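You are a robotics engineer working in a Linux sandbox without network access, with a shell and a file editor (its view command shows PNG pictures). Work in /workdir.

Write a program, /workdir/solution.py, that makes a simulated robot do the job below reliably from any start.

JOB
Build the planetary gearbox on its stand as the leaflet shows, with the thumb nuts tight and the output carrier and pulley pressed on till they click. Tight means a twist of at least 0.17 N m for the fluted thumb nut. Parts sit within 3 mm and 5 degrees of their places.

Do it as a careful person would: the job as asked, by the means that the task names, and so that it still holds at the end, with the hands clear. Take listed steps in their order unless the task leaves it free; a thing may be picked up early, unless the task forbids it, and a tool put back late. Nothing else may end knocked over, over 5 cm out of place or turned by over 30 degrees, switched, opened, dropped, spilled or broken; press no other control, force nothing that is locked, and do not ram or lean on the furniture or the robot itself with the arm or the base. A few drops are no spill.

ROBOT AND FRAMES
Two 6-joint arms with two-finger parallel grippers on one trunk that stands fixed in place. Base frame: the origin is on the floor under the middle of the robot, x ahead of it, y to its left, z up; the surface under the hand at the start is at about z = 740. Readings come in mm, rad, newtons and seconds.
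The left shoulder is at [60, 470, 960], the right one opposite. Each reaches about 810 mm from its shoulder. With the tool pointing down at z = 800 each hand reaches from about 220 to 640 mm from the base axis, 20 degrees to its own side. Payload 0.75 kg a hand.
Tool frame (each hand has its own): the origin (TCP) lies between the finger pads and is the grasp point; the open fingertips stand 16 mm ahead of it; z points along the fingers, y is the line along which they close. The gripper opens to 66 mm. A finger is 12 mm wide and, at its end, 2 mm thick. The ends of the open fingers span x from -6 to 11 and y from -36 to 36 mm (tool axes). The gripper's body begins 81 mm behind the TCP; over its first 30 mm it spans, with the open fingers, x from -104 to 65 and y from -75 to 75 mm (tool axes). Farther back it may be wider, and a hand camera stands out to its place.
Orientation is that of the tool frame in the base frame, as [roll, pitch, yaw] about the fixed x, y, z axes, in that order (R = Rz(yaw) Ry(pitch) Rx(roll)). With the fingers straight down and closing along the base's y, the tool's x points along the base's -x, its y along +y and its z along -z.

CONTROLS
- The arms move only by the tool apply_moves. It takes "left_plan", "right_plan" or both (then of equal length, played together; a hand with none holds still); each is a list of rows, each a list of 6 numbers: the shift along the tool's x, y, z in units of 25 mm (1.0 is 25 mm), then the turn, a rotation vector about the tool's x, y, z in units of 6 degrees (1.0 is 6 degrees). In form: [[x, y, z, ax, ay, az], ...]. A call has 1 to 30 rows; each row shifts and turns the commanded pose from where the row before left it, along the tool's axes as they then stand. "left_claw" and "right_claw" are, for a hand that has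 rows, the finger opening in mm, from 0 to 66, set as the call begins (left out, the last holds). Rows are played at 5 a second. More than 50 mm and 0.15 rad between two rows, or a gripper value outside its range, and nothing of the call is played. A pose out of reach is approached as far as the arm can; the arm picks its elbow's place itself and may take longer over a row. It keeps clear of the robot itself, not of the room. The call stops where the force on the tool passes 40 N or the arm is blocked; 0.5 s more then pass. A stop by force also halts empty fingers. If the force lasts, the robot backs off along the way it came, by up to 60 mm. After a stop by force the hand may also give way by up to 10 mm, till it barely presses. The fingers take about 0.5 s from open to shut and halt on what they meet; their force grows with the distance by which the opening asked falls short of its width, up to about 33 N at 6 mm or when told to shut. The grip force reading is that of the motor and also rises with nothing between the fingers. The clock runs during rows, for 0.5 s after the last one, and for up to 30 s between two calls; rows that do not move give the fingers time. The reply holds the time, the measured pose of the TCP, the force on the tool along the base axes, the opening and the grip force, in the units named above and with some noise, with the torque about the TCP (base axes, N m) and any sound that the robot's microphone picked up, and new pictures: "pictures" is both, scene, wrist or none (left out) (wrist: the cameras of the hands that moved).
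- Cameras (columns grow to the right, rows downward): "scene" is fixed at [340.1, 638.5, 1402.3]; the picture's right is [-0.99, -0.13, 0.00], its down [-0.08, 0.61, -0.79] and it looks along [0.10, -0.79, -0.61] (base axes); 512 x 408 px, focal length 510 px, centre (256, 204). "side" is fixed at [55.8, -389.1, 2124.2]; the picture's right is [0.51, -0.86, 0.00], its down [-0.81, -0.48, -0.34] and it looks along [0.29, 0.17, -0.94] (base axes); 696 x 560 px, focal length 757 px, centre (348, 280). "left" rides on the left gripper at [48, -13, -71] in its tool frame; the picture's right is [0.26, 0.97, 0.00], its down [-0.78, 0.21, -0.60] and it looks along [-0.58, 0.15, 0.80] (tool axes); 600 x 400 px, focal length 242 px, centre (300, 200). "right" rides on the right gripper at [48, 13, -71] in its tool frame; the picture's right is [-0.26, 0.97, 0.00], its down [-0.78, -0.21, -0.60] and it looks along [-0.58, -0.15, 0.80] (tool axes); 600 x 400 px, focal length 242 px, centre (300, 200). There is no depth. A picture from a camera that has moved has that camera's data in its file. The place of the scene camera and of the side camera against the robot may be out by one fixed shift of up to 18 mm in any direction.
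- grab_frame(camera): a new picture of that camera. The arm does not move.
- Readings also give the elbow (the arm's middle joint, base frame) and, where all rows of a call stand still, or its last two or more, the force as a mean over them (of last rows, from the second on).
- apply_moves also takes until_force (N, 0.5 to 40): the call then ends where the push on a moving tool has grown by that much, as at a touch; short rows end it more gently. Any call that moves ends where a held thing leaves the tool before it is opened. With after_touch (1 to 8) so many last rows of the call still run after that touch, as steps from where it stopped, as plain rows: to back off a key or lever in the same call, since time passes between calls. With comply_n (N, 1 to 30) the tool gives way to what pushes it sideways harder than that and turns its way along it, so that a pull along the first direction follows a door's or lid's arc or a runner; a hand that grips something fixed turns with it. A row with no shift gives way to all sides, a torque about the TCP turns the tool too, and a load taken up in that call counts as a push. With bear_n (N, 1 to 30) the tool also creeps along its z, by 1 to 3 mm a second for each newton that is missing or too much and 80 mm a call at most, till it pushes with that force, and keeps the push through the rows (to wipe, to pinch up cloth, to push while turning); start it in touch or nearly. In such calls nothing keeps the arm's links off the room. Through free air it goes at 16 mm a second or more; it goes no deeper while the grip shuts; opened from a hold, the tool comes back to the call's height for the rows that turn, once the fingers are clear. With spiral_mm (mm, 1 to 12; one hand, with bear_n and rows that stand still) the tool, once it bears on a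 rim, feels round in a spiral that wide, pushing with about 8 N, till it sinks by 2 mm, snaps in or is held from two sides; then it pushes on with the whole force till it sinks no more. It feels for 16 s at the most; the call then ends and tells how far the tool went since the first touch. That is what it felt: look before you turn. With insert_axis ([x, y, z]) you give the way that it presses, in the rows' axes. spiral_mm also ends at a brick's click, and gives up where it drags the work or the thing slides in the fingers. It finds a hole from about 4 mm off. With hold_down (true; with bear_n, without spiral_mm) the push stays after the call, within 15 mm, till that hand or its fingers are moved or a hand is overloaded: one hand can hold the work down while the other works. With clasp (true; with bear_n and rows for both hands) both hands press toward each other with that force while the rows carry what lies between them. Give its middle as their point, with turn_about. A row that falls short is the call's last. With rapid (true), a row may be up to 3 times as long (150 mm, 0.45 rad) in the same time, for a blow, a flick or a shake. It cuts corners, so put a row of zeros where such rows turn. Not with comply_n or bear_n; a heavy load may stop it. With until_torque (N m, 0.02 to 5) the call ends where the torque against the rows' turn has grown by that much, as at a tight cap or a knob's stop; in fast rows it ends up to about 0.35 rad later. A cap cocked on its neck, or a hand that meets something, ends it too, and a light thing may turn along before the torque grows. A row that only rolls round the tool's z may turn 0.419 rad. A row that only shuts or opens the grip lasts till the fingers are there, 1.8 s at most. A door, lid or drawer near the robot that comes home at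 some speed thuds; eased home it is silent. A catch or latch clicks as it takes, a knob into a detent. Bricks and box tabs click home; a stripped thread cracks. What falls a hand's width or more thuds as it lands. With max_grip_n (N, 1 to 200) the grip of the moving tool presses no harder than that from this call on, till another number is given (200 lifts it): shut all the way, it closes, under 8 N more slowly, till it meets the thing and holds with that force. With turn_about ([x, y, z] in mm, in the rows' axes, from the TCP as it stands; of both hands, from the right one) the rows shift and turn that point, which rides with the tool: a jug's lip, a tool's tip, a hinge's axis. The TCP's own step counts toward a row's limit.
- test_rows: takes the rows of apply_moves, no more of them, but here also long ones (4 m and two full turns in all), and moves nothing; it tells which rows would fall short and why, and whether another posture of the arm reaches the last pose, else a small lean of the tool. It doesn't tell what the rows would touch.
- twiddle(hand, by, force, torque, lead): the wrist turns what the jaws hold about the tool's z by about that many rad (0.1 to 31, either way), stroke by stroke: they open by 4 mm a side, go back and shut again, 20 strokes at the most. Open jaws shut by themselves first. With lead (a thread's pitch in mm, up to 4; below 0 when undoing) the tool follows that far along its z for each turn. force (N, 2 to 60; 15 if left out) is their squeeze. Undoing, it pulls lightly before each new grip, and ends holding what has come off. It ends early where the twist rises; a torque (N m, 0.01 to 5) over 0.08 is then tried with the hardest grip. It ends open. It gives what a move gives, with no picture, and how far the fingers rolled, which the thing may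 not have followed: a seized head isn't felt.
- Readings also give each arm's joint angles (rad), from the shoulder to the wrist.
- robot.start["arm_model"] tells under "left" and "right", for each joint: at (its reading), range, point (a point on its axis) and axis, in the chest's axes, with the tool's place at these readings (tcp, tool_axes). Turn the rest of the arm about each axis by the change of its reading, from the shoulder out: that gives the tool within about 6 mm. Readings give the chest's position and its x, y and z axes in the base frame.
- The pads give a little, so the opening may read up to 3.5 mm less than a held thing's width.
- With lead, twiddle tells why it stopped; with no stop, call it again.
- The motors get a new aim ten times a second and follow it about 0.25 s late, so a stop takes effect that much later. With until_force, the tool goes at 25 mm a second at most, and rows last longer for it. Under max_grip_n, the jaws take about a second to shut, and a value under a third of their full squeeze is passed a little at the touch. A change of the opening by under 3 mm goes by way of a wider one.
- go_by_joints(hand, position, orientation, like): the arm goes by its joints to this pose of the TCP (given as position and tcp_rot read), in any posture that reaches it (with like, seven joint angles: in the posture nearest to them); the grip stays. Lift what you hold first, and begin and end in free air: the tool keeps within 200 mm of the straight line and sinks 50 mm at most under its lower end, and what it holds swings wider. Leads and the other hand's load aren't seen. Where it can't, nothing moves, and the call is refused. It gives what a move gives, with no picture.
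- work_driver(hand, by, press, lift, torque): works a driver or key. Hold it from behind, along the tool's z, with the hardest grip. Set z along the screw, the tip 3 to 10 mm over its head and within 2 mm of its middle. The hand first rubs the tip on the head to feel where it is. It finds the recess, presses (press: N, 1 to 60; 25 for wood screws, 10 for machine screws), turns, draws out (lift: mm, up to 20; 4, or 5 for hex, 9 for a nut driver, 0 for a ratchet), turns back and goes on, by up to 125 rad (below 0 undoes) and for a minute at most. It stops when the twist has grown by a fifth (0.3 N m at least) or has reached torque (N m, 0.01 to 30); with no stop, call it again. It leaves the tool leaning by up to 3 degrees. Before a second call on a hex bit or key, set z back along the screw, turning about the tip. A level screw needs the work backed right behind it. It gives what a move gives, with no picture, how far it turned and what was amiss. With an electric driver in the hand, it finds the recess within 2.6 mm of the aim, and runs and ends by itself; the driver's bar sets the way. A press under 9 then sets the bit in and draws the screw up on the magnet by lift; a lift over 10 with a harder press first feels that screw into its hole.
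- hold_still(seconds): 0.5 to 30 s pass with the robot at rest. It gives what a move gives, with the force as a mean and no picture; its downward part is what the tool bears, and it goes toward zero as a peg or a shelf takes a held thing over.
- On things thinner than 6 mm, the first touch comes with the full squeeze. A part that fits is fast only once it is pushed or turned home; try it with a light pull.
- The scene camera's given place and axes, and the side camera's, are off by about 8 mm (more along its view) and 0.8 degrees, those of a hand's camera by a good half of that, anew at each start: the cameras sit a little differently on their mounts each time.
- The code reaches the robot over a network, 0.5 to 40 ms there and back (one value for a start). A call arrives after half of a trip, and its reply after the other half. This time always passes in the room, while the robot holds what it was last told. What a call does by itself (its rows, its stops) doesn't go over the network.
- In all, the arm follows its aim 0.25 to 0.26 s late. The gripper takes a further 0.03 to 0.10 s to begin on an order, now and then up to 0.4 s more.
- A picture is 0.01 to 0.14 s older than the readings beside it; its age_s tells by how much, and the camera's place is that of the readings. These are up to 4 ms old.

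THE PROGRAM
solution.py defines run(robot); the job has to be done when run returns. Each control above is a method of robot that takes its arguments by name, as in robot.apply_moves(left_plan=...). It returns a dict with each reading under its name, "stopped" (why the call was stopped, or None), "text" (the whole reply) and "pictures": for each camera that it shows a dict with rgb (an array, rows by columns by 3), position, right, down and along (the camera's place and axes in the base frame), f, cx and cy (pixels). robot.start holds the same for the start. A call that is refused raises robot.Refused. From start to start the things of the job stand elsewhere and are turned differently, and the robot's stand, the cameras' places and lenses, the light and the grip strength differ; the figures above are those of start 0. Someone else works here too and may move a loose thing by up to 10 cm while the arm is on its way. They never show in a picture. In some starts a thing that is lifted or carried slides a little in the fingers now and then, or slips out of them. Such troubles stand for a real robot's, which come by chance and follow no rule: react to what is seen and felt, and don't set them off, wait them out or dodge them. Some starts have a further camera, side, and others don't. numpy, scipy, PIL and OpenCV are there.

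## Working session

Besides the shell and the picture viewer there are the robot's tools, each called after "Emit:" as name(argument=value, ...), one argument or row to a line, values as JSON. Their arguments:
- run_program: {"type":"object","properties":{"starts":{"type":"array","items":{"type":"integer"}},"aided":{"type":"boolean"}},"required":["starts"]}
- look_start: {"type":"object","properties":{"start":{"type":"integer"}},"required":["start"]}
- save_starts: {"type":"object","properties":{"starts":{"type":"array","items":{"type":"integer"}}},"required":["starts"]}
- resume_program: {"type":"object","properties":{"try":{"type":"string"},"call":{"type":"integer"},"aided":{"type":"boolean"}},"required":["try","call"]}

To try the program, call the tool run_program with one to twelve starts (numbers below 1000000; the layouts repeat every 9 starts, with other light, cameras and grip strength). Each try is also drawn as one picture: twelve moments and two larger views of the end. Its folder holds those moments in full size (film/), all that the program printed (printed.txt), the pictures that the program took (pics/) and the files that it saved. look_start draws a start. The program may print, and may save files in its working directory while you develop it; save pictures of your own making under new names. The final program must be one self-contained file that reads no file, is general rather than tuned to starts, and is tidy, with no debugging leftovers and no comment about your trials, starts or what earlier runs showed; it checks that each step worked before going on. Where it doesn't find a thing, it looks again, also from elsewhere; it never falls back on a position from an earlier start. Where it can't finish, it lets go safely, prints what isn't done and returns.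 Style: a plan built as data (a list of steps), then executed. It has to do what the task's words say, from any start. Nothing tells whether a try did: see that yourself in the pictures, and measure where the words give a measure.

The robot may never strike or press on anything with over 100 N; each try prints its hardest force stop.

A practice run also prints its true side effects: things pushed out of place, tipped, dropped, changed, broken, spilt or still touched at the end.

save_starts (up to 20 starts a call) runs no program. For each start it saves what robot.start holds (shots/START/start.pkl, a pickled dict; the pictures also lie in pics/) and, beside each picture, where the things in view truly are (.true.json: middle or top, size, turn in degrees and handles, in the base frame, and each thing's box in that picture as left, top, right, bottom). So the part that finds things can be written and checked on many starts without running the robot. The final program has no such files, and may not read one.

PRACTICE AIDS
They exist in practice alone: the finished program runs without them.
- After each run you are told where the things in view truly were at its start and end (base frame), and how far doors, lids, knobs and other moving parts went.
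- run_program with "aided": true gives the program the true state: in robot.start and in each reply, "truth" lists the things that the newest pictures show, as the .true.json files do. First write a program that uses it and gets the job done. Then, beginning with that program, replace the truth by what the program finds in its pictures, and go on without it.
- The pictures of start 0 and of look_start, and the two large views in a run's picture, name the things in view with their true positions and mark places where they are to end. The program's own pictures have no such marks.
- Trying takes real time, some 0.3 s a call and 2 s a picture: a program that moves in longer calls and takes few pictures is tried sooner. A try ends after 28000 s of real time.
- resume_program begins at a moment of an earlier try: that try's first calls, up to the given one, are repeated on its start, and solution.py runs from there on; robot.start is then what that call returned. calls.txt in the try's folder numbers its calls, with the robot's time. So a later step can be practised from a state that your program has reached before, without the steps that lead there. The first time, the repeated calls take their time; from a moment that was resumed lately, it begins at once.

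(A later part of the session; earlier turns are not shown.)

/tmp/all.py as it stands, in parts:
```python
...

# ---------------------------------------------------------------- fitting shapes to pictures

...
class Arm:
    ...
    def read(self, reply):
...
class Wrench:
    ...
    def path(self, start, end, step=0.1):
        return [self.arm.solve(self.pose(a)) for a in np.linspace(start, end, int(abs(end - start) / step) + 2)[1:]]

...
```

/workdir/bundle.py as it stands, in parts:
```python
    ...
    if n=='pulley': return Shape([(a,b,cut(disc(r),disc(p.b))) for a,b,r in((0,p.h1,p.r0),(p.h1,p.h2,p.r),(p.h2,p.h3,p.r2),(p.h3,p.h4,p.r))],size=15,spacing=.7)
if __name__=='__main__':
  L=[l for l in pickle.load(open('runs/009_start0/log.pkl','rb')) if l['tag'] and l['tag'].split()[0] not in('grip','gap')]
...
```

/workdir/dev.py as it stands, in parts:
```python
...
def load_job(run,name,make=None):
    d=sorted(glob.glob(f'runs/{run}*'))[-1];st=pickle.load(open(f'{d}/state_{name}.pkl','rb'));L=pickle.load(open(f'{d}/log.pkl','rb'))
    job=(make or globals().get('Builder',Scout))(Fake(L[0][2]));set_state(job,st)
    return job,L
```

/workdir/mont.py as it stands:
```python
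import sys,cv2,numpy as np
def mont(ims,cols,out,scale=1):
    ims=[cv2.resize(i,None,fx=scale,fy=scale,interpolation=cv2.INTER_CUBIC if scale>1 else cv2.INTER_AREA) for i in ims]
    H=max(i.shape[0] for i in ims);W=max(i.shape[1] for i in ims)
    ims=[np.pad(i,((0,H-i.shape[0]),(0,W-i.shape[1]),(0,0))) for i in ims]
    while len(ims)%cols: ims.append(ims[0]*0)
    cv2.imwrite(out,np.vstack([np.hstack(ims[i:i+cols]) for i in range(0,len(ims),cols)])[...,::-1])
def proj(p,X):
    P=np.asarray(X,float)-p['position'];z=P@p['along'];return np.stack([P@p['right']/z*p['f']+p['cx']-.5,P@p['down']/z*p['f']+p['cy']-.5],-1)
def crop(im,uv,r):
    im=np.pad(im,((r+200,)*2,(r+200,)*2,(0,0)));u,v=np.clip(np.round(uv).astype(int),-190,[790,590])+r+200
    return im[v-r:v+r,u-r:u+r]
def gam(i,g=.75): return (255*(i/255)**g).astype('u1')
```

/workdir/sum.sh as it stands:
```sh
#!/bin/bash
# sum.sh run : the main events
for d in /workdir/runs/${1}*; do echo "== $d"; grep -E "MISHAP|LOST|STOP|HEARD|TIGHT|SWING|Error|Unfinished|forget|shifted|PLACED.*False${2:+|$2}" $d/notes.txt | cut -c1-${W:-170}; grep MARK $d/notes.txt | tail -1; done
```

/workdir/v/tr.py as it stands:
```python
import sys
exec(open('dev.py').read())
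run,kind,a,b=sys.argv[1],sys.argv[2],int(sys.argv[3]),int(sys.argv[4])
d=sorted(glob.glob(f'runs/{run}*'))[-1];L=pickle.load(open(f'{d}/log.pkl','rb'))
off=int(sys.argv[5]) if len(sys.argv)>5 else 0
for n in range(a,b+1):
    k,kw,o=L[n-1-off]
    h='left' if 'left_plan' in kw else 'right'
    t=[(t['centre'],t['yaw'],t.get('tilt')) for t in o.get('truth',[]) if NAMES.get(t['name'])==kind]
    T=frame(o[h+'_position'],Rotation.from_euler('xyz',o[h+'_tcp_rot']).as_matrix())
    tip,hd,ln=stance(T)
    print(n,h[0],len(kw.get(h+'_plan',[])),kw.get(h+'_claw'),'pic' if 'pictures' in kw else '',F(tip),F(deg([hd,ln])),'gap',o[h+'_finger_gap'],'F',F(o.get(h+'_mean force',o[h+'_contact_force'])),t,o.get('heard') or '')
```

Emit:
run_program(
  starts=[2,4,9,5,7,6],
  aided=true,
)

```text
start 2: the program ran to its end; ended at 3186 s after 1766 calls; force stops 0; side effects: none; picture: runs/031_start2/film.png
truly, at the start (base frame, mm): sun gear middle [438.0, -141.0, 749.0], turned -70.0 degrees; bare stepper motor middle [526.0, 107.0, 771.0], turned -113.0 degrees; ring gear housing middle [655.0, 83.0, 751.0], turned -95.0 degrees; pinned planet carrier middle [429.0, 160.0, 755.0], turned -75.0 degrees; bearing bridge middle [688.0, -173.0, 758.0], turned -95.0 degrees; sealed bearing middle [684.0, -326.0, 744.0], turned -104.0 degrees; spacer collar middle [614.0, -384.0, 744.0], turned -105.0 degrees; planet gear middle [397.0, -201.0, 749.0], turned 76.0 degrees; planet gear middle [502.0, -222.0, 749.0], turned 137.0 degrees; planet gear middle [492.0, -123.0, 749.0], turned 47.0 degrees; planet gear middle [603.0, -184.0, 749.0], turned 72.0 degrees; output carrier middle [595.0, -302.0, 765.0], turned -56.0 degrees; belt pulley middle [430.0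, -365.0, 748.0], turned -122.0 degrees; fluted thumb nut middle [718.0, -396.0, 748.0], turned -96.0 degrees; fluted thumb nut middle [616.0, -469.0, 748.0], turned -59.0 degrees; fluted thumb nut middle [565.0, -412.0, 748.0], turned -119.0 degrees
truly, at the end (base frame, mm): sun gear middle [585.0, -40.0, 804.0], turned -64.0 degrees; bare stepper motor middle [585.0, -40.0, 777.0], turned 90.0 degrees; ring gear housing middle [592.0, -39.0, 795.0], turned -90.0 degrees; pinned planet carrier middle [585.0, -39.0, 805.0], turned -91.0 degrees; bearing bridge middle [597.0, -39.0, 823.0], turned -90.0 degrees; sealed bearing middle [684.0, -326.0, 744.0], turned -104.0 degrees; spacer collar middle [614.0, -384.0, 744.0], turned -105.0 degrees; planet gear middle [561.0, -39.0, 804.0], turned 16.0 degrees; planet gear middle [585.0, -64.0, 804.0], turned 108.0 degrees; planet gear middle [609.0, -40.0, 804.0], turned 14.0 degrees; planet gear middle [585.0, -16.0, 804.0], turned 134.0 degrees; output carrier middle [585.0, -39.0, 839.0], turned -91.0 degrees; belt pulley middle [430.0, -365.0, 748.0], turned -122.0 degrees; fluted thumb nut middle [560.0, 3.0, 839.0], turned -50.0 degrees; fluted thumb nut middle [375.0, -146.0, 747.0], turned -34.0 degrees; fluted thumb nut middle [635.0, -40.0, 839.0], turned -110.0 degrees
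CRASH

start 4: the program ran to its end; ended at 305 s after 160 calls; force stops 0; side effects: none; picture: runs/031_start4/film.png
truly, at the start (base frame, mm): sun gear middle [505.0, -64.0, 749.0], turned -104.0 degrees; bare stepper motor middle [480.0, 69.0, 771.0], turned -103.0 degrees; ring gear housing middle [659.0, 117.0, 751.0], turned -94.0 degrees; pinned planet carrier middle [430.0, 209.0, 755.0], turned -92.0 degrees; bearing bridge middle [658.0, -197.0, 758.0], turned -96.0 degrees; sealed bearing middle [696.0, -285.0, 744.0], turned -91.0 degrees; spacer collar middle [589.0, -415.0, 744.0], turned -75.0 degrees; planet gear middle [444.0, -208.0, 749.0], turned 103.0 degrees; planet gear middle [483.0, -315.0, 749.0], turned 122.0 degrees; planet gear middle [498.0, -175.0, 749.0], turned 32.0 degrees; planet gear middle [441.0, -128.0, 749.0], turned 100.0 degrees; output carrier middle [585.0, -305.0, 765.0], turned -60.0 degrees; belt pulley middle [418.0, -347.0, 748.0], turned -111.0 degrees; fluted thumb nut middle [715.0, -377.0, 748.0], turned -79.0 degrees; fluted thumb nut middle [598.0, -468.0, 748.0], turned -84.0 degrees; fluted thumb nut middle [467.0, -428.0, 748.0], turned -69.0 degrees
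truly, at the end (base frame, mm): sun gear middle [505.0, -64.0, 749.0], turned -104.0 degrees; bare stepper motor middle [585.0, -40.0, 777.0], turned -180.0 degrees; ring gear housing middle [592.0, -40.0, 795.0], turned -90.0 degrees; pinned planet carrier middle [430.0, 209.0, 755.0], turned -92.0 degrees; bearing bridge middle [658.0, -197.0, 758.0], turned -96.0 degrees; sealed bearing middle [696.0, -285.0, 744.0], turned -91.0 degrees; spacer collar middle [589.0, -415.0, 744.0], turned -75.0 degrees; planet gear middle [444.0, -208.0, 749.0], turned 103.0 degrees; planet gear middle [483.0, -315.0, 749.0], turned 122.0 degrees; planet gear middle [498.0, -175.0, 749.0], turned 32.0 degrees; planet gear middle [441.0, -128.0, 749.0], turned 100.0 degrees; output carrier middle [585.0, -305.0, 765.0], turned -60.0 degrees; belt pulley middle [418.0, -347.0, 748.0], turned -111.0 degrees; fluted thumb nut middle [715.0, -377.0, 748.0], turned -79.0 degrees; fluted thumb nut middle [598.0, -468.0, 748.0], turned -84.0 degrees; fluted thumb nut middle [467.0, -428.0, 748.0], turned -69.0 degrees
CRASH

start 9: the program ran to its end; ended at 2474 s after 1387 calls; force stops 0; side effects: none; picture: runs/031_start9/film.png
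truly, at the start (base frame, mm): sun gear middle [351.0, -125.0, 749.0], turned -113.0 degrees; bare stepper motor middle [408.0, -50.0, 771.0], turned -55.0 degrees; ring gear housing middle [639.0, 43.0, 751.0], turned -88.0 degrees; pinned planet carrier middle [616.0, 197.0, 755.0], turned -69.0 degrees; bearing bridge middle [654.0, -227.0, 758.0], turned -88.0 degrees; sealed bearing middle [575.0, -262.0, 744.0], turned -115.0 degrees; spacer collar middle [474.0, -424.0, 744.0], turned -96.0 degrees; planet gear middle [453.0, -200.0, 749.0], turned 68.0 degrees; planet gear middle [440.0, -275.0, 749.0], turned 150.0 degrees; planet gear middle [450.0, -138.0, 749.0], turned 18.0 degrees; planet gear middle [548.0, -204.0, 749.0], turned 87.0 degrees; output carrier middle [557.0, -354.0, 765.0], turned -91.0 degrees; belt pulley middle [342.0, -339.0, 748.0], turned -108.0 degrees; fluted thumb nut middle [633.0, -425.0, 748.0], turned -78.0 degrees; fluted thumb nut middle [706.0, -447.0, 748.0], turned -114.0 degrees; fluted thumb nut middle [435.0, -505.0, 748.0], turned -64.0 degrees
truly, at the end (base frame, mm): sun gear middle [534.0, -89.0, 808.0], turned -128.0 degrees; bare stepper motor middle [535.0, -90.0, 777.0], turned -180.0 degrees; ring gear housing middle [542.0, -90.0, 795.0], turned -89.0 degrees; pinned planet carrier middle [535.0, -90.0, 809.0], turned -89.0 degrees; bearing bridge middle [547.0, -90.0, 823.0], turned -89.0 degrees; sealed bearing middle [535.0, -90.0, 839.0], turned -111.0 degrees; spacer collar middle [474.0, -424.0, 744.0], turned -96.0 degrees; planet gear middle [536.0, -114.0, 808.0], turned 66.0 degrees; planet gear middle [559.0, -89.0, 808.0], turned 18.0 degrees; planet gear middle [535.0, -66.0, 808.0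], turned 77.0 degrees; output carrier middle [535.0, -89.0, 843.0], turned 1.0 degrees; belt pulley middle [342.0, -339.0, 748.0], turned -108.0 degrees; fluted thumb nut middle [585.0, -90.0, 839.0], turned -69.0 degrees; fluted thumb nut middle [510.0, -47.0, 839.0], turned -171.0 degrees; fluted thumb nut middle [510.0, -133.0, 839.0], turned -117.0 degrees; silicone spacer middle [450.0, 365.0, 749.0], turned -90.0 degrees
CRASH

start 5: the program ran to its end; ended at 3224 s after 1886 calls; force stops 2, the hardest at 57 N; side effects: none; picture: runs/031_start5/film.png
truly, at the start (base frame, mm): sun gear middle [501.0, -97.0, 749.0], turned -72.0 degrees; bare stepper motor middle [444.0, 21.0, 771.0], turned -74.0 degrees; ring gear housing middle [654.0, 131.0, 751.0], turned -105.0 degrees; pinned planet carrier middle [519.0, 227.0, 755.0], turned -92.0 degrees; bearing bridge middle [686.0, -221.0, 758.0], turned -100.0 degrees; sealed bearing middle [661.0, -320.0, 744.0], turned -79.0 degrees; spacer collar middle [498.0, -313.0, 744.0], turned -68.0 degrees; planet gear middle [448.0, -152.0, 749.0], turned 94.0 degrees; planet gear middle [504.0, -259.0, 749.0], turned 102.0 degrees; planet gear middle [504.0, -160.0, 749.0], turned 55.0 degrees; planet gear middle [587.0, -192.0, 749.0], turned 42.0 degrees; output carrier middle [585.0, -305.0, 765.0], turned -60.0 degrees; belt pulley middle [446.0, -273.0, 748.0], turned -55.0 degrees; fluted thumb nut middle [699.0, -382.0, 748.0], turned -63.0 degrees; fluted thumb nut middle [510.0, -397.0, 748.0], turned -126.0 degrees; fluted thumb nut middle [455.0, -382.0, 748.0], turned -51.0 degrees
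truly, at the end (base frame, mm): sun gear middle [585.0, -40.0, 804.0], turned -59.0 degrees; bare stepper motor middle [585.0, -40.0, 777.0], turned -90.0 degrees; ring gear housing middle [592.0, -40.0, 795.0], turned -90.0 degrees; pinned planet carrier middle [585.0, -40.0, 805.0], turned 180.0 degrees; bearing bridge middle [597.0, -40.0, 823.0], turned -90.0 degrees; sealed bearing middle [661.0, -320.0, 744.0], turned -79.0 degrees; spacer collar middle [498.0, -313.0, 744.0], turned -68.0 degrees; planet gear middle [585.0, -64.0, 804.0], turned 75.0 degrees; planet gear middle [561.0, -40.0, 804.0], turned 43.0 degrees; planet gear middle [609.0, -40.0, 804.0], turned 103.0 degrees; planet gear middle [584.0, -16.0, 804.0], turned 43.0 degrees; output carrier middle [585.0, -40.0, 839.0], turned -90.0 degrees; belt pulley middle [446.0, -273.0, 748.0], turned -55.0 degrees; fluted thumb nut middle [699.0, -388.0, 748.0], turned -91.0 degrees; fluted thumb nut middle [635.0, -40.0, 839.0], turned -139.0 degrees; fluted thumb nut middle [216.0, 233.0, 747.0], turned -130.0 degrees
CRASH

start 7: the program ran to its end; ended at 1656 s after 1039 calls; force stops 0; side effects: none; picture: runs/031_start7/film.png
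truly, at the start (base frame, mm): sun gear middle [441.0, -136.0, 749.0], turned -93.0 degrees; bare stepper motor middle [411.0, -2.0, 771.0], turned -62.0 degrees; ring gear housing middle [657.0, 91.0, 751.0], turned -85.0 degrees; pinned planet carrier middle [499.0, 187.0, 755.0], turned -101.0 degrees; bearing bridge middle [679.0, -167.0, 758.0], turned -113.0 degrees; sealed bearing middle [708.0, -278.0, 744.0], turned -63.0 degrees; spacer collar middle [599.0, -412.0, 744.0], turned -96.0 degrees; planet gear middle [471.0, -212.0, 749.0], turned 80.0 degrees; planet gear middle [469.0, -284.0, 749.0], turned 158.0 degrees; planet gear middle [482.0, -64.0, 749.0], turned -15.0 degrees; planet gear middle [586.0, -163.0, 749.0], turned 103.0 degrees; output carrier middle [579.0, -299.0, 765.0], turned -88.0 degrees; belt pulley middle [467.0, -370.0, 748.0], turned -109.0 degrees; fluted thumb nut middle [737.0, -401.0, 748.0], turned -117.0 degrees; fluted thumb nut middle [657.0, -384.0, 748.0], turned -110.0 degrees; fluted thumb nut middle [560.0, -394.0, 748.0], turned -100.0 degrees
truly, at the end (base frame, mm): sun gear middle [585.0, -39.0, 804.0], turned -94.0 degrees; bare stepper motor middle [585.0, -40.0, 777.0], turned -90.0 degrees; ring gear housing middle [592.0, -40.0, 795.0], turned -90.0 degrees; pinned planet carrier middle [585.0, -39.0, 805.0], turned 180.0 degrees; bearing bridge middle [598.0, -39.0, 823.0], turned -90.0 degrees; sealed bearing middle [708.0, -278.0, 744.0], turned -63.0 degrees; spacer collar middle [599.0, -412.0, 744.0], turned -96.0 degrees; planet gear middle [585.0, -63.0, 804.0], turned 137.0 degrees; planet gear middle [561.0, -39.0, 804.0], turned 107.0 degrees; planet gear middle [609.0, -40.0, 804.0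], turned -45.0 degrees; planet gear middle [586.0, -15.0, 804.0], turned 168.0 degrees; output carrier middle [585.0, -39.0, 839.0], turned -90.0 degrees; belt pulley middle [467.0, -370.0, 748.0], turned -109.0 degrees; fluted thumb nut middle [635.0, -40.0, 839.0], turned -49.0 degrees; fluted thumb nut middle [663.0, -393.0, 752.0], turned -152.0 degrees; fluted thumb nut middle [561.0, -391.0, 752.0], turned -154.0 degrees
CRASH

start 6: the program ran to its end; ended at 2676 s after 1572 calls; force stops 0; side effects: none; picture: runs/031_start6/film.png
truly, at the start (base frame, mm): sun gear middle [507.0, -106.0, 749.0], turned -104.0 degrees; bare stepper motor middle [463.0, 24.0, 771.0], turned -116.0 degrees; ring gear housing middle [689.0, 139.0, 751.0], turned -103.0 degrees; pinned planet carrier middle [455.0, 138.0, 755.0], turned -66.0 degrees; bearing bridge middle [675.0, -137.0, 758.0], turned -114.0 degrees; sealed bearing middle [703.0, -294.0, 744.0], turned -60.0 degrees; spacer collar middle [497.0, -250.0, 744.0], turned -55.0 degrees; planet gear middle [435.0, -224.0, 749.0], turned 85.0 degrees; planet gear middle [481.0, -296.0, 749.0], turned 166.0 degrees; planet gear middle [558.0, -169.0, 749.0], turned 29.0 degrees; planet gear middle [452.0, -134.0, 749.0], turned 103.0 degrees; output carrier middle [585.0, -305.0, 765.0], turned -60.0 degrees; belt pulley middle [408.0, -292.0, 748.0], turned -56.0 degrees; fluted thumb nut middle [758.0, -291.0, 748.0], turned -109.0 degrees; fluted thumb nut middle [671.0, -362.0, 748.0], turned -84.0 degrees; fluted thumb nut middle [572.0, -390.0, 748.0], turned -60.0 degrees
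truly, at the end (base frame, mm): sun gear middle [585.0, -40.0, 804.0], turned -174.0 degrees; bare stepper motor middle [585.0, -40.0, 777.0], turned -90.0 degrees; ring gear housing middle [592.0, -40.0, 795.0], turned -90.0 degrees; pinned planet carrier middle [585.0, -40.0, 805.0], turned -88.0 degrees; bearing bridge middle [597.0, -39.0, 823.0], turned -90.0 degrees; sealed bearing middle [585.0, -40.0, 844.0], turned -5.0 degrees; spacer collar middle [560.0, -243.0, 744.0], turned -33.0 degrees; planet gear middle [586.0, -63.0, 804.0], turned 102.0 degrees; planet gear middle [561.0, -40.0, 804.0], turned -167.0 degrees; planet gear middle [609.0, -39.0, 804.0], turned 11.0 degrees; planet gear middle [584.0, -16.0, 804.0], turned 162.0 degrees; output carrier middle [585.0, -40.0, 839.0], turned -88.0 degrees; belt pulley middle [408.0, -292.0, 748.0], turned -56.0 degrees; fluted thumb nut middle [635.0, -40.0, 839.0], turned -113.0 degrees; fluted thumb nut middle [560.0, 3.0, 839.0], turned -140.0 degrees; fluted thumb nut middle [560.0, -83.0, 839.0], turned -80.0 degrees
CRASH
```

```bash
cd /workdir; W=160 ./sum.sh 031 "SQUARE|TURN -inf|POOR|PUT DOWN" | grep -v "shifted? 0.[5-9]"
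```

```text
== /workdir/runs/031_start2
[23] STOP left None ["left hand out of reach, approached as far as the arm can: row 15 (row 15: the arm can't take that pose from this posture; short by 10.0 mm
[42] STOP right stopped in row 4 (right hand): the arm was blocked; the commanded pose is now the measured one [] 0.96 1.15 0.72 2.69 -0.59 0.61
[43] STOP right stopped in row 6 (right hand): the arm was blocked; the commanded pose is now the measured one [] 0.96 1.14 0.70 2.75 -0.69 0.54
[44] STOP right stopped in row 6 (right hand): the arm was blocked; the commanded pose is now the measured one [] 0.96 1.13 0.67 2.81 -0.81 0.47
[45] STOP right stopped in row 5 (right hand): the arm was blocked; the commanded pose is now the measured one [] 0.93 1.12 0.74 2.63 -0.70 0.64
[46] STOP right stopped in row 6 (right hand): the arm was blocked; the commanded pose is now the measured one [] 0.91 1.12 0.78 2.49 -0.63 0.75
[47] STOP right stopped in row 5 (right hand): the arm was blocked; the commanded pose is now the measured one [] 0.89 1.12 0.81 2.33 -0.56 0.89
[48] shifted? 0.21 4.41 0.65 7.8 -2.8 1.9 -2.0 -9.6 -0.6
[49] STOP right stopped in row 13 (right hand): the arm was blocked; the commanded pose is now the measured one [] 0.76 0.88 1.02 3.08 -0.64 -0.68
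[50] shifted? 0.25 1.52 0.35 -2.0 0.7 0.1 -5.7 -10.3 3.1
[50] MISHAP it was not made out in the fingers
[52] STOP right None ["right hand out of reach, approached as far as the arm can: row 18 (row 18: the arm can't take that pose from this posture; short by 5.0 m
[54] shifted? 0.30 2.30 0.59 -0.6 5.7 -0.8 -16.4 -6.2 4.3
[54] TURN -inf -34.5 26.5
[54] MISHAP it can't be brought to its place as it is held
[54] PUT DOWN 11.2 470.0 -40.0 -15.0 21
[62] shifted? 0.25 2.99 0.32 -3.3 -6.6 0.6 21.7 5.8 -15.7
[62] PLACED motor False off -119.4 5.6 -6.0 | 0.0 0.0 -14.1 truth [473.0, -53.0, 771.0] yaw 110.0 tilt 0
[63] MISHAP it did not stay where it was put
[63] forget motor 472.1 -36.0 740.0
[215] SQUARE -1.2
[218] SQUARE -0.2
[332] forget planet 608.1 -188.7 739.9
[332] MISHAP it was not where it had been seen
[337] STOP right None ["right hand out of reach, approached as far as the arm can: row 13 (row 13: the arm can't take that pose from this posture; short by 7.0 
[481] STOP right None ["right hand out of reach, approached as far as the arm can: row 13 (row 13: the arm can't take that pose from this posture; short by 4.0 
[495] HEARD snap
[497] SQUARE 4.9
[500] SQUARE 0.3
[584] SWING right 50.0 71.2 54.7
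[845] TIGHT 0.30 0.20
[881] SWING left 50.0 5.6 -39.4
[1052] TIGHT 0.31 0.42
[1087] SWING right 42.0 102.0 42.0
[1586] STOP right stopped in row 1 (right hand): the held thing left the tool; the commanded pose is now the measured one [] 0.43 0.96 0.89 0.76 1.15 1.63
[1740] STOP right stopped in row 1 (right hand): the held thing left the tool; the commanded pose is now the measured one [] 0.43 0.97 0.87 0.76 1.15 1.63
[1764] TIGHT 0.08 6.98
    raise Unfinished(f"a nut took a twist of only {twist:.2f} N m")
<run_path>.Unfinished: a nut took a twist of only 0.00 N m
[1087] MARK nut2_fit
== /workdir/runs/031_start4
[80] shifted? 0.40 2.49 0.70 1.9 2.8 0.5 0.4 0.6 -5.3
[124] MISHAP it was not where it had been seen
[124] forget carrier 434.7 206.2 740.0
[130] MISHAP it was not where it had been seen
[130] forget carrier 435.1 206.7 740.0
[135] MISHAP it was not where it had been seen
[135] forget carrier 435.7 206.8 740.0
[140] MISHAP it was not where it had been seen
[140] forget carrier 435.8 206.8 740.0
[145] MISHAP it was not where it had been seen
[145] forget carrier 435.3 206.4 740.0
[150] MISHAP it was not where it had been seen
[150] forget carrier 435.5 206.8 740.0
[155] MISHAP it was not where it had been seen
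[155] forget carrier 435.1 206.5 740.0
[160] MISHAP it was not where it had been seen
    raise Unfinished(f"the {kind}: {reason}")
<run_path>.Unfinished: the carrier: it was not where it had been seen
[160] MARK carrier0_mishap7
== /workdir/runs/031_start5
[82] POOR 3.4 14.4
[100] PUT DOWN 10.0 650.0 140.0 75.0 38
[113] shifted? 0.19 2.10 0.60 -3.2 1.3 -0.6 -0.8 0.1 0.3
[114] MISHAP it did not stay where it was put
[114] forget ring 650.5 136.2 739.5
[128] shifted? 0.26 1.68 0.62 2.0 1.9 0.1 -0.2 0.5 -4.9
[203] SQUARE -0.3
[264] STOP right None ["right hand out of reach, approached as far as the arm can: row 12 (row 12: the arm can't take that pose from this posture; short by 13.0
[460] HEARD snap
[464] SQUARE 0.5
[520] POOR 4.2 14.4
[534] PUT DOWN 4.2 700.0 -380.0 0.0 40
[544] shifted? 0.29 4.39 0.72 3.5 3.7 1.7 2.1 -0.1 0.8
[545] MISHAP it did not stay where it was put
[545] forget nut 706.1 -376.0 741.7
[548] POOR 4.2 14.2
[560] PUT DOWN 4.2 520.0 -390.0 0.0 93
[571] shifted? 0.33 3.07 0.71 4.8 1.4 0.9 2.2 -0.7 -0.5
[572] MISHAP it did not stay where it was put
[572] forget nut 526.5 -388.2 740.8
[609] SWING right 50.0 69.4 55.9
[1111] TIGHT 0.23 0.60
[1146] SWING left 50.0 -46.4 -94.4
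[1591] STOP left stopped in row 3 (left hand): the held thing left the tool; the commanded pose is now the measured one [] -0.75 0.78 1.30 2.80 -0.22 0.46
[1612] STOP left stopped in row 1 (left hand): the force on the tool passed its limit at 57 N (the readings are from after the stop); the commanded pose is now 
[1619] STOP left stopped in row 1 (left hand): the force on the tool passed its limit at 54 N (the readings are from after the stop); the commanded pose is now 
[1624] STOP left None ['left hand out of reach, approached as far as the arm can: row 9 (row 9: joint 4 at its end (1 is at the shoulder); short by 4.0 mm and 0
[1673] STOP left stopped in row 1 (left hand): the held thing left the tool; the commanded pose is now the measured one [] -0.73 0.78 1.31 2.61 -0.24 0.71
[1884] TIGHT 0.10 6.11
    raise Unfinished(f"a nut took a twist of only {twist:.2f} N m")
<run_path>.Unfinished: a nut took a twist of only 0.00 N m
[1146] MARK nut1_fit
== /workdir/runs/031_start6
[87] POOR 4.2 14.1
[102] PUT DOWN 7.0 690.0 140.0 120.0 26
[208] SQUARE -0.1
[449] HEARD snap
[451] SQUARE 2.0
[453] SQUARE 0.5
[534] SWING right 50.0 71.3 56.3
[873] TIGHT 0.31 -0.76
[903] SWING left 50.0 4.2 -39.3
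[1071] TIGHT 0.40 0.03
[1109] SWING right 46.0 103.7 42.2
[1228] TIGHT 0.34 0.43
[1246] shifted? 0.47 0.70 0.47 -0.0 -0.2 0.4 -1.7 -0.3 0.9
[1248] shifted? 0.46 0.44 0.46 -0.0 -0.1 0.2 -0.4 0.2 -1.7
[1253] shifted? 0.45 0.28 0.45 -0.1 0.8 0.2 7.2 0.6 1.4
[1275] MISHAP it did not stay where it was put
[1279] STOP right None ["right hand out of reach, approached as far as the arm can: row 17 (row 17: the arm can't take that pose from this posture; short by 6.0
[1280] STOP right None ["right hand out of reach, approached as far as the arm can: row 2 (row 2: the arm can't take that pose from this posture; short by 3.0 m
[1304] shifted? 0.48 0.56 0.49 1.3 -0.4 -0.2 -4.0 -10.8 1.6
[1310] shifted? 0.49 0.28 0.48 0.0 0.0 0.2 0.2 -0.2 -2.1
[1342] POOR -inf 14.2
[1360] PUT DOWN -inf 500.0 -250.0 0.0 82
[1372] shifted? 0.28 2.86 0.73 6.1 2.5 0.8 -0.5 -1.5 1.6
[1373] MISHAP it did not stay where it was put
[1373] forget collar 508.5 -246.5 740.3
[1378] POOR -inf 14.1
[1390] PUT DOWN -inf 510.0 -250.0 15.0 88
[1402] shifted? 0.35 3.61 0.73 7.2 2.0 0.8 -1.6 -1.9 2.7
[1403] MISHAP it did not stay where it was put
[1403] forget collar 518.3 -245.2 740.8
[1406] POOR -inf 14.2
[1417] PUT DOWN -inf 520.0 -250.0 0.0 91
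[1429] shifted? 0.37 4.66 0.73 5.0 3.6 -0.6 0.4 -1.7 2.2
[1430] MISHAP it did not stay where it was put
[1430] forget collar 526.3 -246.0 739.4
[1433] POOR -inf 14.2
[1446] PUT DOWN -inf 530.0 -250.0 0.0 91
[1457] shifted? 0.35 2.40 0.72 4.2 4.1 1.5 -1.3 3.1 -2.7
[1458] MISHAP it did not stay where it was put
[1458] forget collar 534.7 -245.3 741.9
[1461] POOR -inf 14.2
[1478] PUT DOWN -inf 540.0 -250.0 0.0 88
[1489] shifted? 0.41 4.37 0.74 3.9 3.5 0.7 -2.1 -0.7 2.0
[1490] MISHAP it did not stay where it was put
[1490] forget collar 545.4 -246.8 741.0
[1493] POOR -inf 14.1
[1505] PUT DOWN -inf 550.0 -250.0 0.0 74
[1517] shifted? 0.45 2.47 0.73 2.3 3.4 1.3 -2.9 -1.0 1.0
[1518] MISHAP it did not stay where it was put
[1518] forget collar 553.6 -246.0 741.1
[1521] POOR -inf 14.2
[1533] PUT DOWN -inf 550.0 -250.0 0.0 74
[1543] shifted? 0.43 3.71 0.73 3.8 2.9 -1.0 0.0 0.4 0.1
[1544] MISHAP it did not stay where it was put
[1544] forget collar 554.8 -245.0 738.9
[1547] POOR -inf 14.2
[1560] PUT DOWN -inf 560.0 -250.0 0.0 69
[1571] shifted? 0.34 3.20 0.74 3.7 3.4 -1.0 0.1 1.4 0.4
[1572] MISHAP it did not stay where it was put
    raise Unfinished(f"the {kind}: {reason}")
<run_path>.Unfinished: the collar: it did not stay where it was put
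[1572] MARK collar0_mishap7
== /workdir/runs/031_start7
[80] POOR 0.9 14.1
[95] PUT DOWN 10.6 470.0 80.0 15.0 43
[159] MISHAP it was not where it had been seen
[159] forget carrier 502.2 188.7 739.9
[164] MISHAP it was not where it had been seen
[164] forget carrier 502.3 188.9 740.0
[169] MISHAP it was not where it had been seen
[169] forget carrier 502.1 188.9 740.0
[174] MISHAP it was not where it had been seen
[174] forget carrier 502.2 188.9 740.0
[179] MISHAP it was not where it had been seen
[179] forget carrier 502.4 188.9 740.0
[184] MISHAP it was not where it had been seen
[184] forget carrier 502.2 189.0 740.0
[223] shifted? 0.43 3.63 0.67 -2.2 0.4 0.9 1.6 -0.4 5.5
[223] SQUARE -5.7
[226] SQUARE -0.0
[268] STOP right None ["right hand out of reach, approached as far as the arm can: row 14 (row 14: the arm can't take that pose from this posture; short by 7.0 
[472] HEARD snap
[473] SQUARE 0.4
[484] MISHAP it was not where it had been seen
[484] forget bridge 673.4 -159.1 740.2
[541] MISHAP it was not where it had been seen
[541] forget nut 663.7 -382.0 740.0
[551] forget nut 567.0 -392.5 740.0
[551] MISHAP it was not where it had been seen
[561] MISHAP it was not where it had been seen
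[561] forget nut 566.9 -386.6 740.0
[571] forget nut 564.7 -381.4 740.0
[571] MISHAP it was not where it had been seen
[608] SWING right 50.0 70.2 55.2
[942] TIGHT 0.29 0.03
[960] forget nut 571.3 -394.4 740.0
[960] MISHAP it was not where it had been seen
[1002] STOP right None ["right hand out of reach, approached as far as the arm can: row 13 (row 13: the arm can't take that pose from this posture; short by 18.
    raise Unfinished(f"the {kind} was not found")
<run_path>.Unfinished: the nut was not found
[960] MARK nut1_mishap0
== /workdir/runs/031_start9
[93] shifted? 0.24 1.45 0.66 -2.9 0.6 -0.1 -0.6 -0.1 -4.0
[171] SQUARE 0.2
[394] HEARD snap
[443] MISHAP it would not go in
[519] MISHAP it did not click
[520] HEARD pop
[520] PUT DOWN 13.3 420.0 -110.0 90.0 54
[527] shifted? 0.23 3.32 0.67 6.8 -1.1 0.5 0.6 0.7 -2.9
[528] MISHAP it did not stay where it was put
[528] forget output 419.9 -103.9 740.5
[562] HEARD snap
[564] SQUARE 4.3
[567] SQUARE 0.3
[652] SWING right 50.0 98.6 58.1
[829] TIGHT 0.37 0.05
[875] SWING right 42.0 36.9 -27.6
[999] TIGHT 0.30 0.47
[1031] MISHAP it did not stay where it was put
[1071] MISHAP it did not stay where it was put
[1100] SWING right 38.0 117.4 42.4
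[1233] TIGHT 0.32 1.04
[1245] shifted? 0.49 0.25 0.49 -0.1 0.1 -0.2 -0.4 -0.1 0.1
[1248] shifted? 0.45 0.92 0.43 -0.0 -0.2 0.6 -0.5 0.2 -0.0
[1250] shifted? 0.37 0.83 0.42 -0.3 1.2 0.6 10.6 2.7 -0.1
[1252] shifted? 0.44 1.14 0.47 -0.2 -1.2 -0.2 -10.1 1.1 0.9
[1256] shifted? 0.46 0.54 0.48 1.3 -0.3 0.8 -1.0 -10.7 0.1
[1275] shifted? 0.43 0.82 0.48 1.1 -0.2 0.8 0.9 -9.9 -2.1
[1283] shifted? 0.49 1.07 0.53 -1.2 1.2 0.3 7.1 6.8 -0.6
[1284] MISHAP it did not stay where it was put
[1297] MISHAP it is not in the fingers
[1297] LOST at 533.0 -86.3 848.9
[1297] forget bearing 533.0 -86.3 848.9
[1364] STOP left None ["left hand out of reach, approached as far as the arm can: row 11 (row 11: the arm can't take that pose from this posture; short by 11.0 
    raise Unfinished(f"the {kind} was not found")
<run_path>.Unfinished: the bearing was not found
[1297] MARK bearing0_mishap1
```

```bash
cd /workdir
grep -A3 "PICK motor" runs/031_start2/notes.txt | cut -c1-200 | head -5; ./py v/tr.py 031_start2 motor 38 50 | cut -c1-150;  grep -A5 "PICK carrier" runs/031_start4/notes.txt | cut -c1-200 | head -8;  grep -A5 "PICK carrier" runs/031_start7/notes.txt | cut -c1-200 | head -8; ls runs/031_start2/film runs/031_start2/pics | head -30; head -3 runs/031_start2/calls.txt
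```

```text
[28] PICK motor right 36.2 50.1 12.8 9.0
[30] look right sta:0.70/1.1 rin:0.64/1.6 mot:0.73/2.9 jit -0.0 -0.0 0.1
[32] look right sta:0.59/2.0 rin:0.59/2.8 mot:0.61/2.8 jit -0.0 -0.3 0.2
[34] look right rin:0.58/2.3 mot:0.66/3.0 jit -0.0 -0.4 0.3
--
38 r 2 None  529.9 105.8 782.0 36.7 49.4 gap 12.9 F -0.9 -2.9 -0.1 [([526.0, 107.0, 771.0], -113.0, 0)] 
39 r 3 0.0  530.0 105.7 782.0 36.6 49.4 gap 4.5 F -0.4 -1.1 1.6 [([526.0, 107.0, 771.0], -113.0, 0)] 
40 r 4 None  525.2 99.9 782.6 36.7 47.4 gap 4.5 F 7.7 11.7 -5.3 [([521.0, 101.0, 772.0], -113.0, 2)] 
41 r 2 None pic 525.0 99.6 782.6 36.5 47.3 gap 4.5 F 7.3 10.9 -6.8 [([521.0, 101.0, 772.0], -113.0, 2)] 
42 r 5 None  519.0 94.1 784.5 35.8 43.8 gap 4.3 F 0.2 0.6 -2.1 [([516.0, 96.0, 774.0], -116.0, 2)] 
43 r 6 None  511.9 85.6 786.2 35.8 39.4 gap 4.3 F 0.5 0.4 -1.8 [([509.0, 87.0, 776.0], -117.0, 2)] 
44 r 6 None  503.1 75.0 787.1 36.2 34.2 gap 4.3 F 1.1 1.8 -1.7 [([499.0, 76.0, 776.0], -116.0, 6)] 
45 r 22 None  538.2 55.1 783.7 31.5 40.4 gap 4.2 F -0.9 -1.1 0.8 [([536.0, 56.0, 773.0], -121.0, 6)] 
46 r 23 None  556.8 46.8 786.2 30.0 44.8 gap 4.3 F 0.0 0.1 -2.9 [([555.0, 48.0, 776.0], -122.0, 9)] 
47 r 21 None  577.7 38.7 793.0 28.1 50.0 gap 4.3 F 0.1 -1.7 -1.5 [([577.0, 41.0, 783.0], -122.0, 13)] 
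48 r 2 None pic 575.9 39.8 792.6 28.2 49.9 gap 4.3 F -1.2 -1.8 -2.0 [([576.0, 42.0, 782.0], -122.0, 13)] 
49 r 13 None  555.0 -10.8 831.4 79.4 27.8 gap 3.9 F 1.4 2.2 -3.5 [([560.0, 20.0, 829.0], -74.0, 71)] 
50 r 2 None pic 554.9 -9.7 831.2 80.5 27.4 gap 4.5 F 1.1 2.7 -1.2 [([559.0, 21.0, 827.0], -75.0, 69)] 
[121] PICK carrier left -117.5 50.0 14.8 12.9
[124] look left sta:0.58/1.0 rin:0.42/0.4 mot:0.51/2.1 sun:0.63/1.2 jit 0.1 -0.0 -0.0
[124] MISHAP it was not where it had been seen
[124] MARK carrier0_mishap0
[124] forget carrier 434.7 206.2 740.0
[127] look left sta:0.62/0.9 rin:0.43/0.5 mot:0.53/1.8 sun:0.62/1.0 jit 0.1 -0.0 -0.0
--
[127] PICK carrier left 62.3 50.0 14.8 12.8
[156] PICK carrier left 54.1 50.1 14.8 12.7
[159] look left jit 0.0 0.0 0.0
[159] MISHAP it was not where it had been seen
[159] MARK carrier0_mishap0
[159] forget carrier 502.2 188.7 739.9
[162] look left sta:0.72/0.4 rin:0.56/1.0 jit -0.0 0.0 0.0
--
[162] PICK carrier left 54.2 50.0 14.8 12.7
runs/031_start2/film:
00_0s.png
01_57s.png
02_184s.png
03_286s.png
04_439s.png
05_829s.png
06_1021s.png
07_1395s.png
08_1721s.png
09_2120s.png
10_2896s.png
11_3186s.png

runs/031_start2/pics:
000_left.json
000_left.png
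000_right.json
000_right.png
000_scene.json
000_scene.png
000_side.json
000_side.png
008_right.json
008_right.png
010_right.json
010_right.png
013_right.json
013_right.png
016_right.json
1 4.6 s apply_moves
2 9.1 s apply_moves
3 14.8 s apply_moves
```

```bash
cd /workdir && cat > v/pics.py <<'EOF'
import sys
exec(open('dev.py').read())
def picfiles(d,off=0):
    L=pickle.load(open(f'{d}/log.pkl','rb'))
    fs=sorted((f for f in glob.glob(d+'/pics/*.png') if not os.path.basename(f).startswith('000_')),key=lambda f:int(os.path.basename(f).split('_')[0]))
    ns=[n+1+off for n,(k,kw,o) in enumerate(L) if 'pictures' in kw]
    return dict(zip(ns,fs)),L
if __name__=='__main__':
    ims=[]
    for a in sys.argv[1:]:
        run,ns=a.split(':');d=sorted(glob.glob(f'runs/{run}*'))[-1];P,L=picfiles(d,int(os.environ.get('OFF',0)))
        for n in ns.split(','):
            n=min(P,key=lambda m:abs(m-int(n)));im=gam(cv2.imread(P[n])[...,::-1]).copy();cv2.putText(im,f'{run} {n}',(5,20),0,.6,(255,0,255),2);ims.append(im)
    mont(ims,int(os.environ.get('C',3)),'v/a.png',float(os.environ.get('S',.85)))
EOF
./py v/pics.py 031_start2:34,41,48 031_start4:124,130 031_start7:159; cat > v/b.py <<'EOF'
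import pickle
L=pickle.load(open('runs/031_start2/log.pkl','rb'))
for n in (22,23,24,28,29,39,40,41,42,43,44,47): 
    o=L[n-1][2];print(n,list(L[n-1][1])[0],o['left_position'],o['left_elbow'],o['right_position'],o['right_elbow'],o['right_joint angles'],o['right_torque'])
EOF
./py v/b.py
```

```text
22 left_plan [462.6, 59.2, 920.0] [228.1, 351.1, 1186.0] [287.0, -416.9, 919.4] [-24.1, -545.0, 1244.0] [0.731, -0.572, 0.0, 2.779, 2.152, -0.737, 1.686] [0.02, -0.01, 0.08]
23 left_plan [420.0, 146.1, 988.1] [108.1, 427.0, 1259.2] [286.6, -417.1, 919.2] [-24.1, -545.0, 1244.0] [0.731, -0.574, 0.0, 2.779, 2.154, -0.737, 1.686] [-0.01, -0.01, -0.01]
24 right_plan [420.0, 146.6, 987.9] [108.1, 427.0, 1259.2] [278.7, -450.2, 920.3] [-41.9, -547.8, 1237.9] [0.656, -0.63, 0.0, 2.805, 2.183, -0.806, 1.712] [0.02, -0.03, 0.04]
28 right_plan [318.0, 346.0, 926.0] [21.7, 510.9, 1260.9] [535.8, -452.0, 919.0] [176.1, -445.9, 1241.9] [0.208, 0.202, 0.0, 1.984, 2.218, -0.529, 1.367] [-0.08, 0.02, -0.02]
29 right_plan [317.6, 346.5, 926.0] [21.7, 510.9, 1260.9] [519.0, 100.3, 910.5] [225.0, -233.8, 1064.0] [0.96, 1.028, 0.0, 0.621, 2.745, -0.695, 0.508] [-0.04, -0.04, 0.02]
39 right_plan [317.4, 346.8, 926.0] [21.7, 510.9, 1260.9] [519.7, 98.1, 792.3] [233.0, -224.3, 1016.1] [0.956, 1.19, 0.0, 0.7, 2.587, -0.478, 0.709] [-0.09, 0.06, -0.01]
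40 right_plan [317.4, 346.8, 926.1] [21.7, 510.9, 1260.9] [515.1, 92.7, 793.3] [231.9, -225.0, 1025.1] [0.958, 1.162, 0.0, 0.735, 2.613, -0.504, 0.677] [0.12, -0.1, 0.03]
41 right_plan [317.4, 346.9, 926.1] [21.7, 510.9, 1260.9] [514.9, 92.4, 793.3] [231.9, -225.0, 1025.1] [0.958, 1.161, 0.0, 0.737, 2.613, -0.506, 0.677] [0.06, -0.07, 0.06]
42 right_plan [317.4, 346.9, 926.1] [22.0, 511.9, 1261.0] [509.4, 87.5, 796.0] [231.0, -226.2, 1028.1] [0.96, 1.15, 0.0, 0.721, 2.69, -0.586, 0.614] [-0.03, 0.06, -0.05]
43 right_plan [317.3, 346.9, 926.1] [22.0, 511.9, 1261.0] [502.8, 79.7, 798.6] [229.9, -226.0, 1031.9] [0.96, 1.138, 0.0, 0.7, 2.754, -0.689, 0.543] [-0.06, 0.1, -0.01]
44 right_plan [317.3, 346.9, 926.1] [22.0, 511.9, 1261.0] [494.8, 70.0, 800.4] [229.9, -227.0, 1034.1] [0.96, 1.131, 0.0, 0.672, 2.812, -0.808, 0.471] [-0.02, 0.07, -0.01]
47 right_plan [317.3, 346.9, 926.2] [22.0, 511.9, 1261.0] [565.7, 33.9, 803.1] [246.0, -240.2, 1037.0] [0.89, 1.121, 0.0, 0.812, 2.332, -0.555, 0.894] [0.03, -0.03, 0.07]
```

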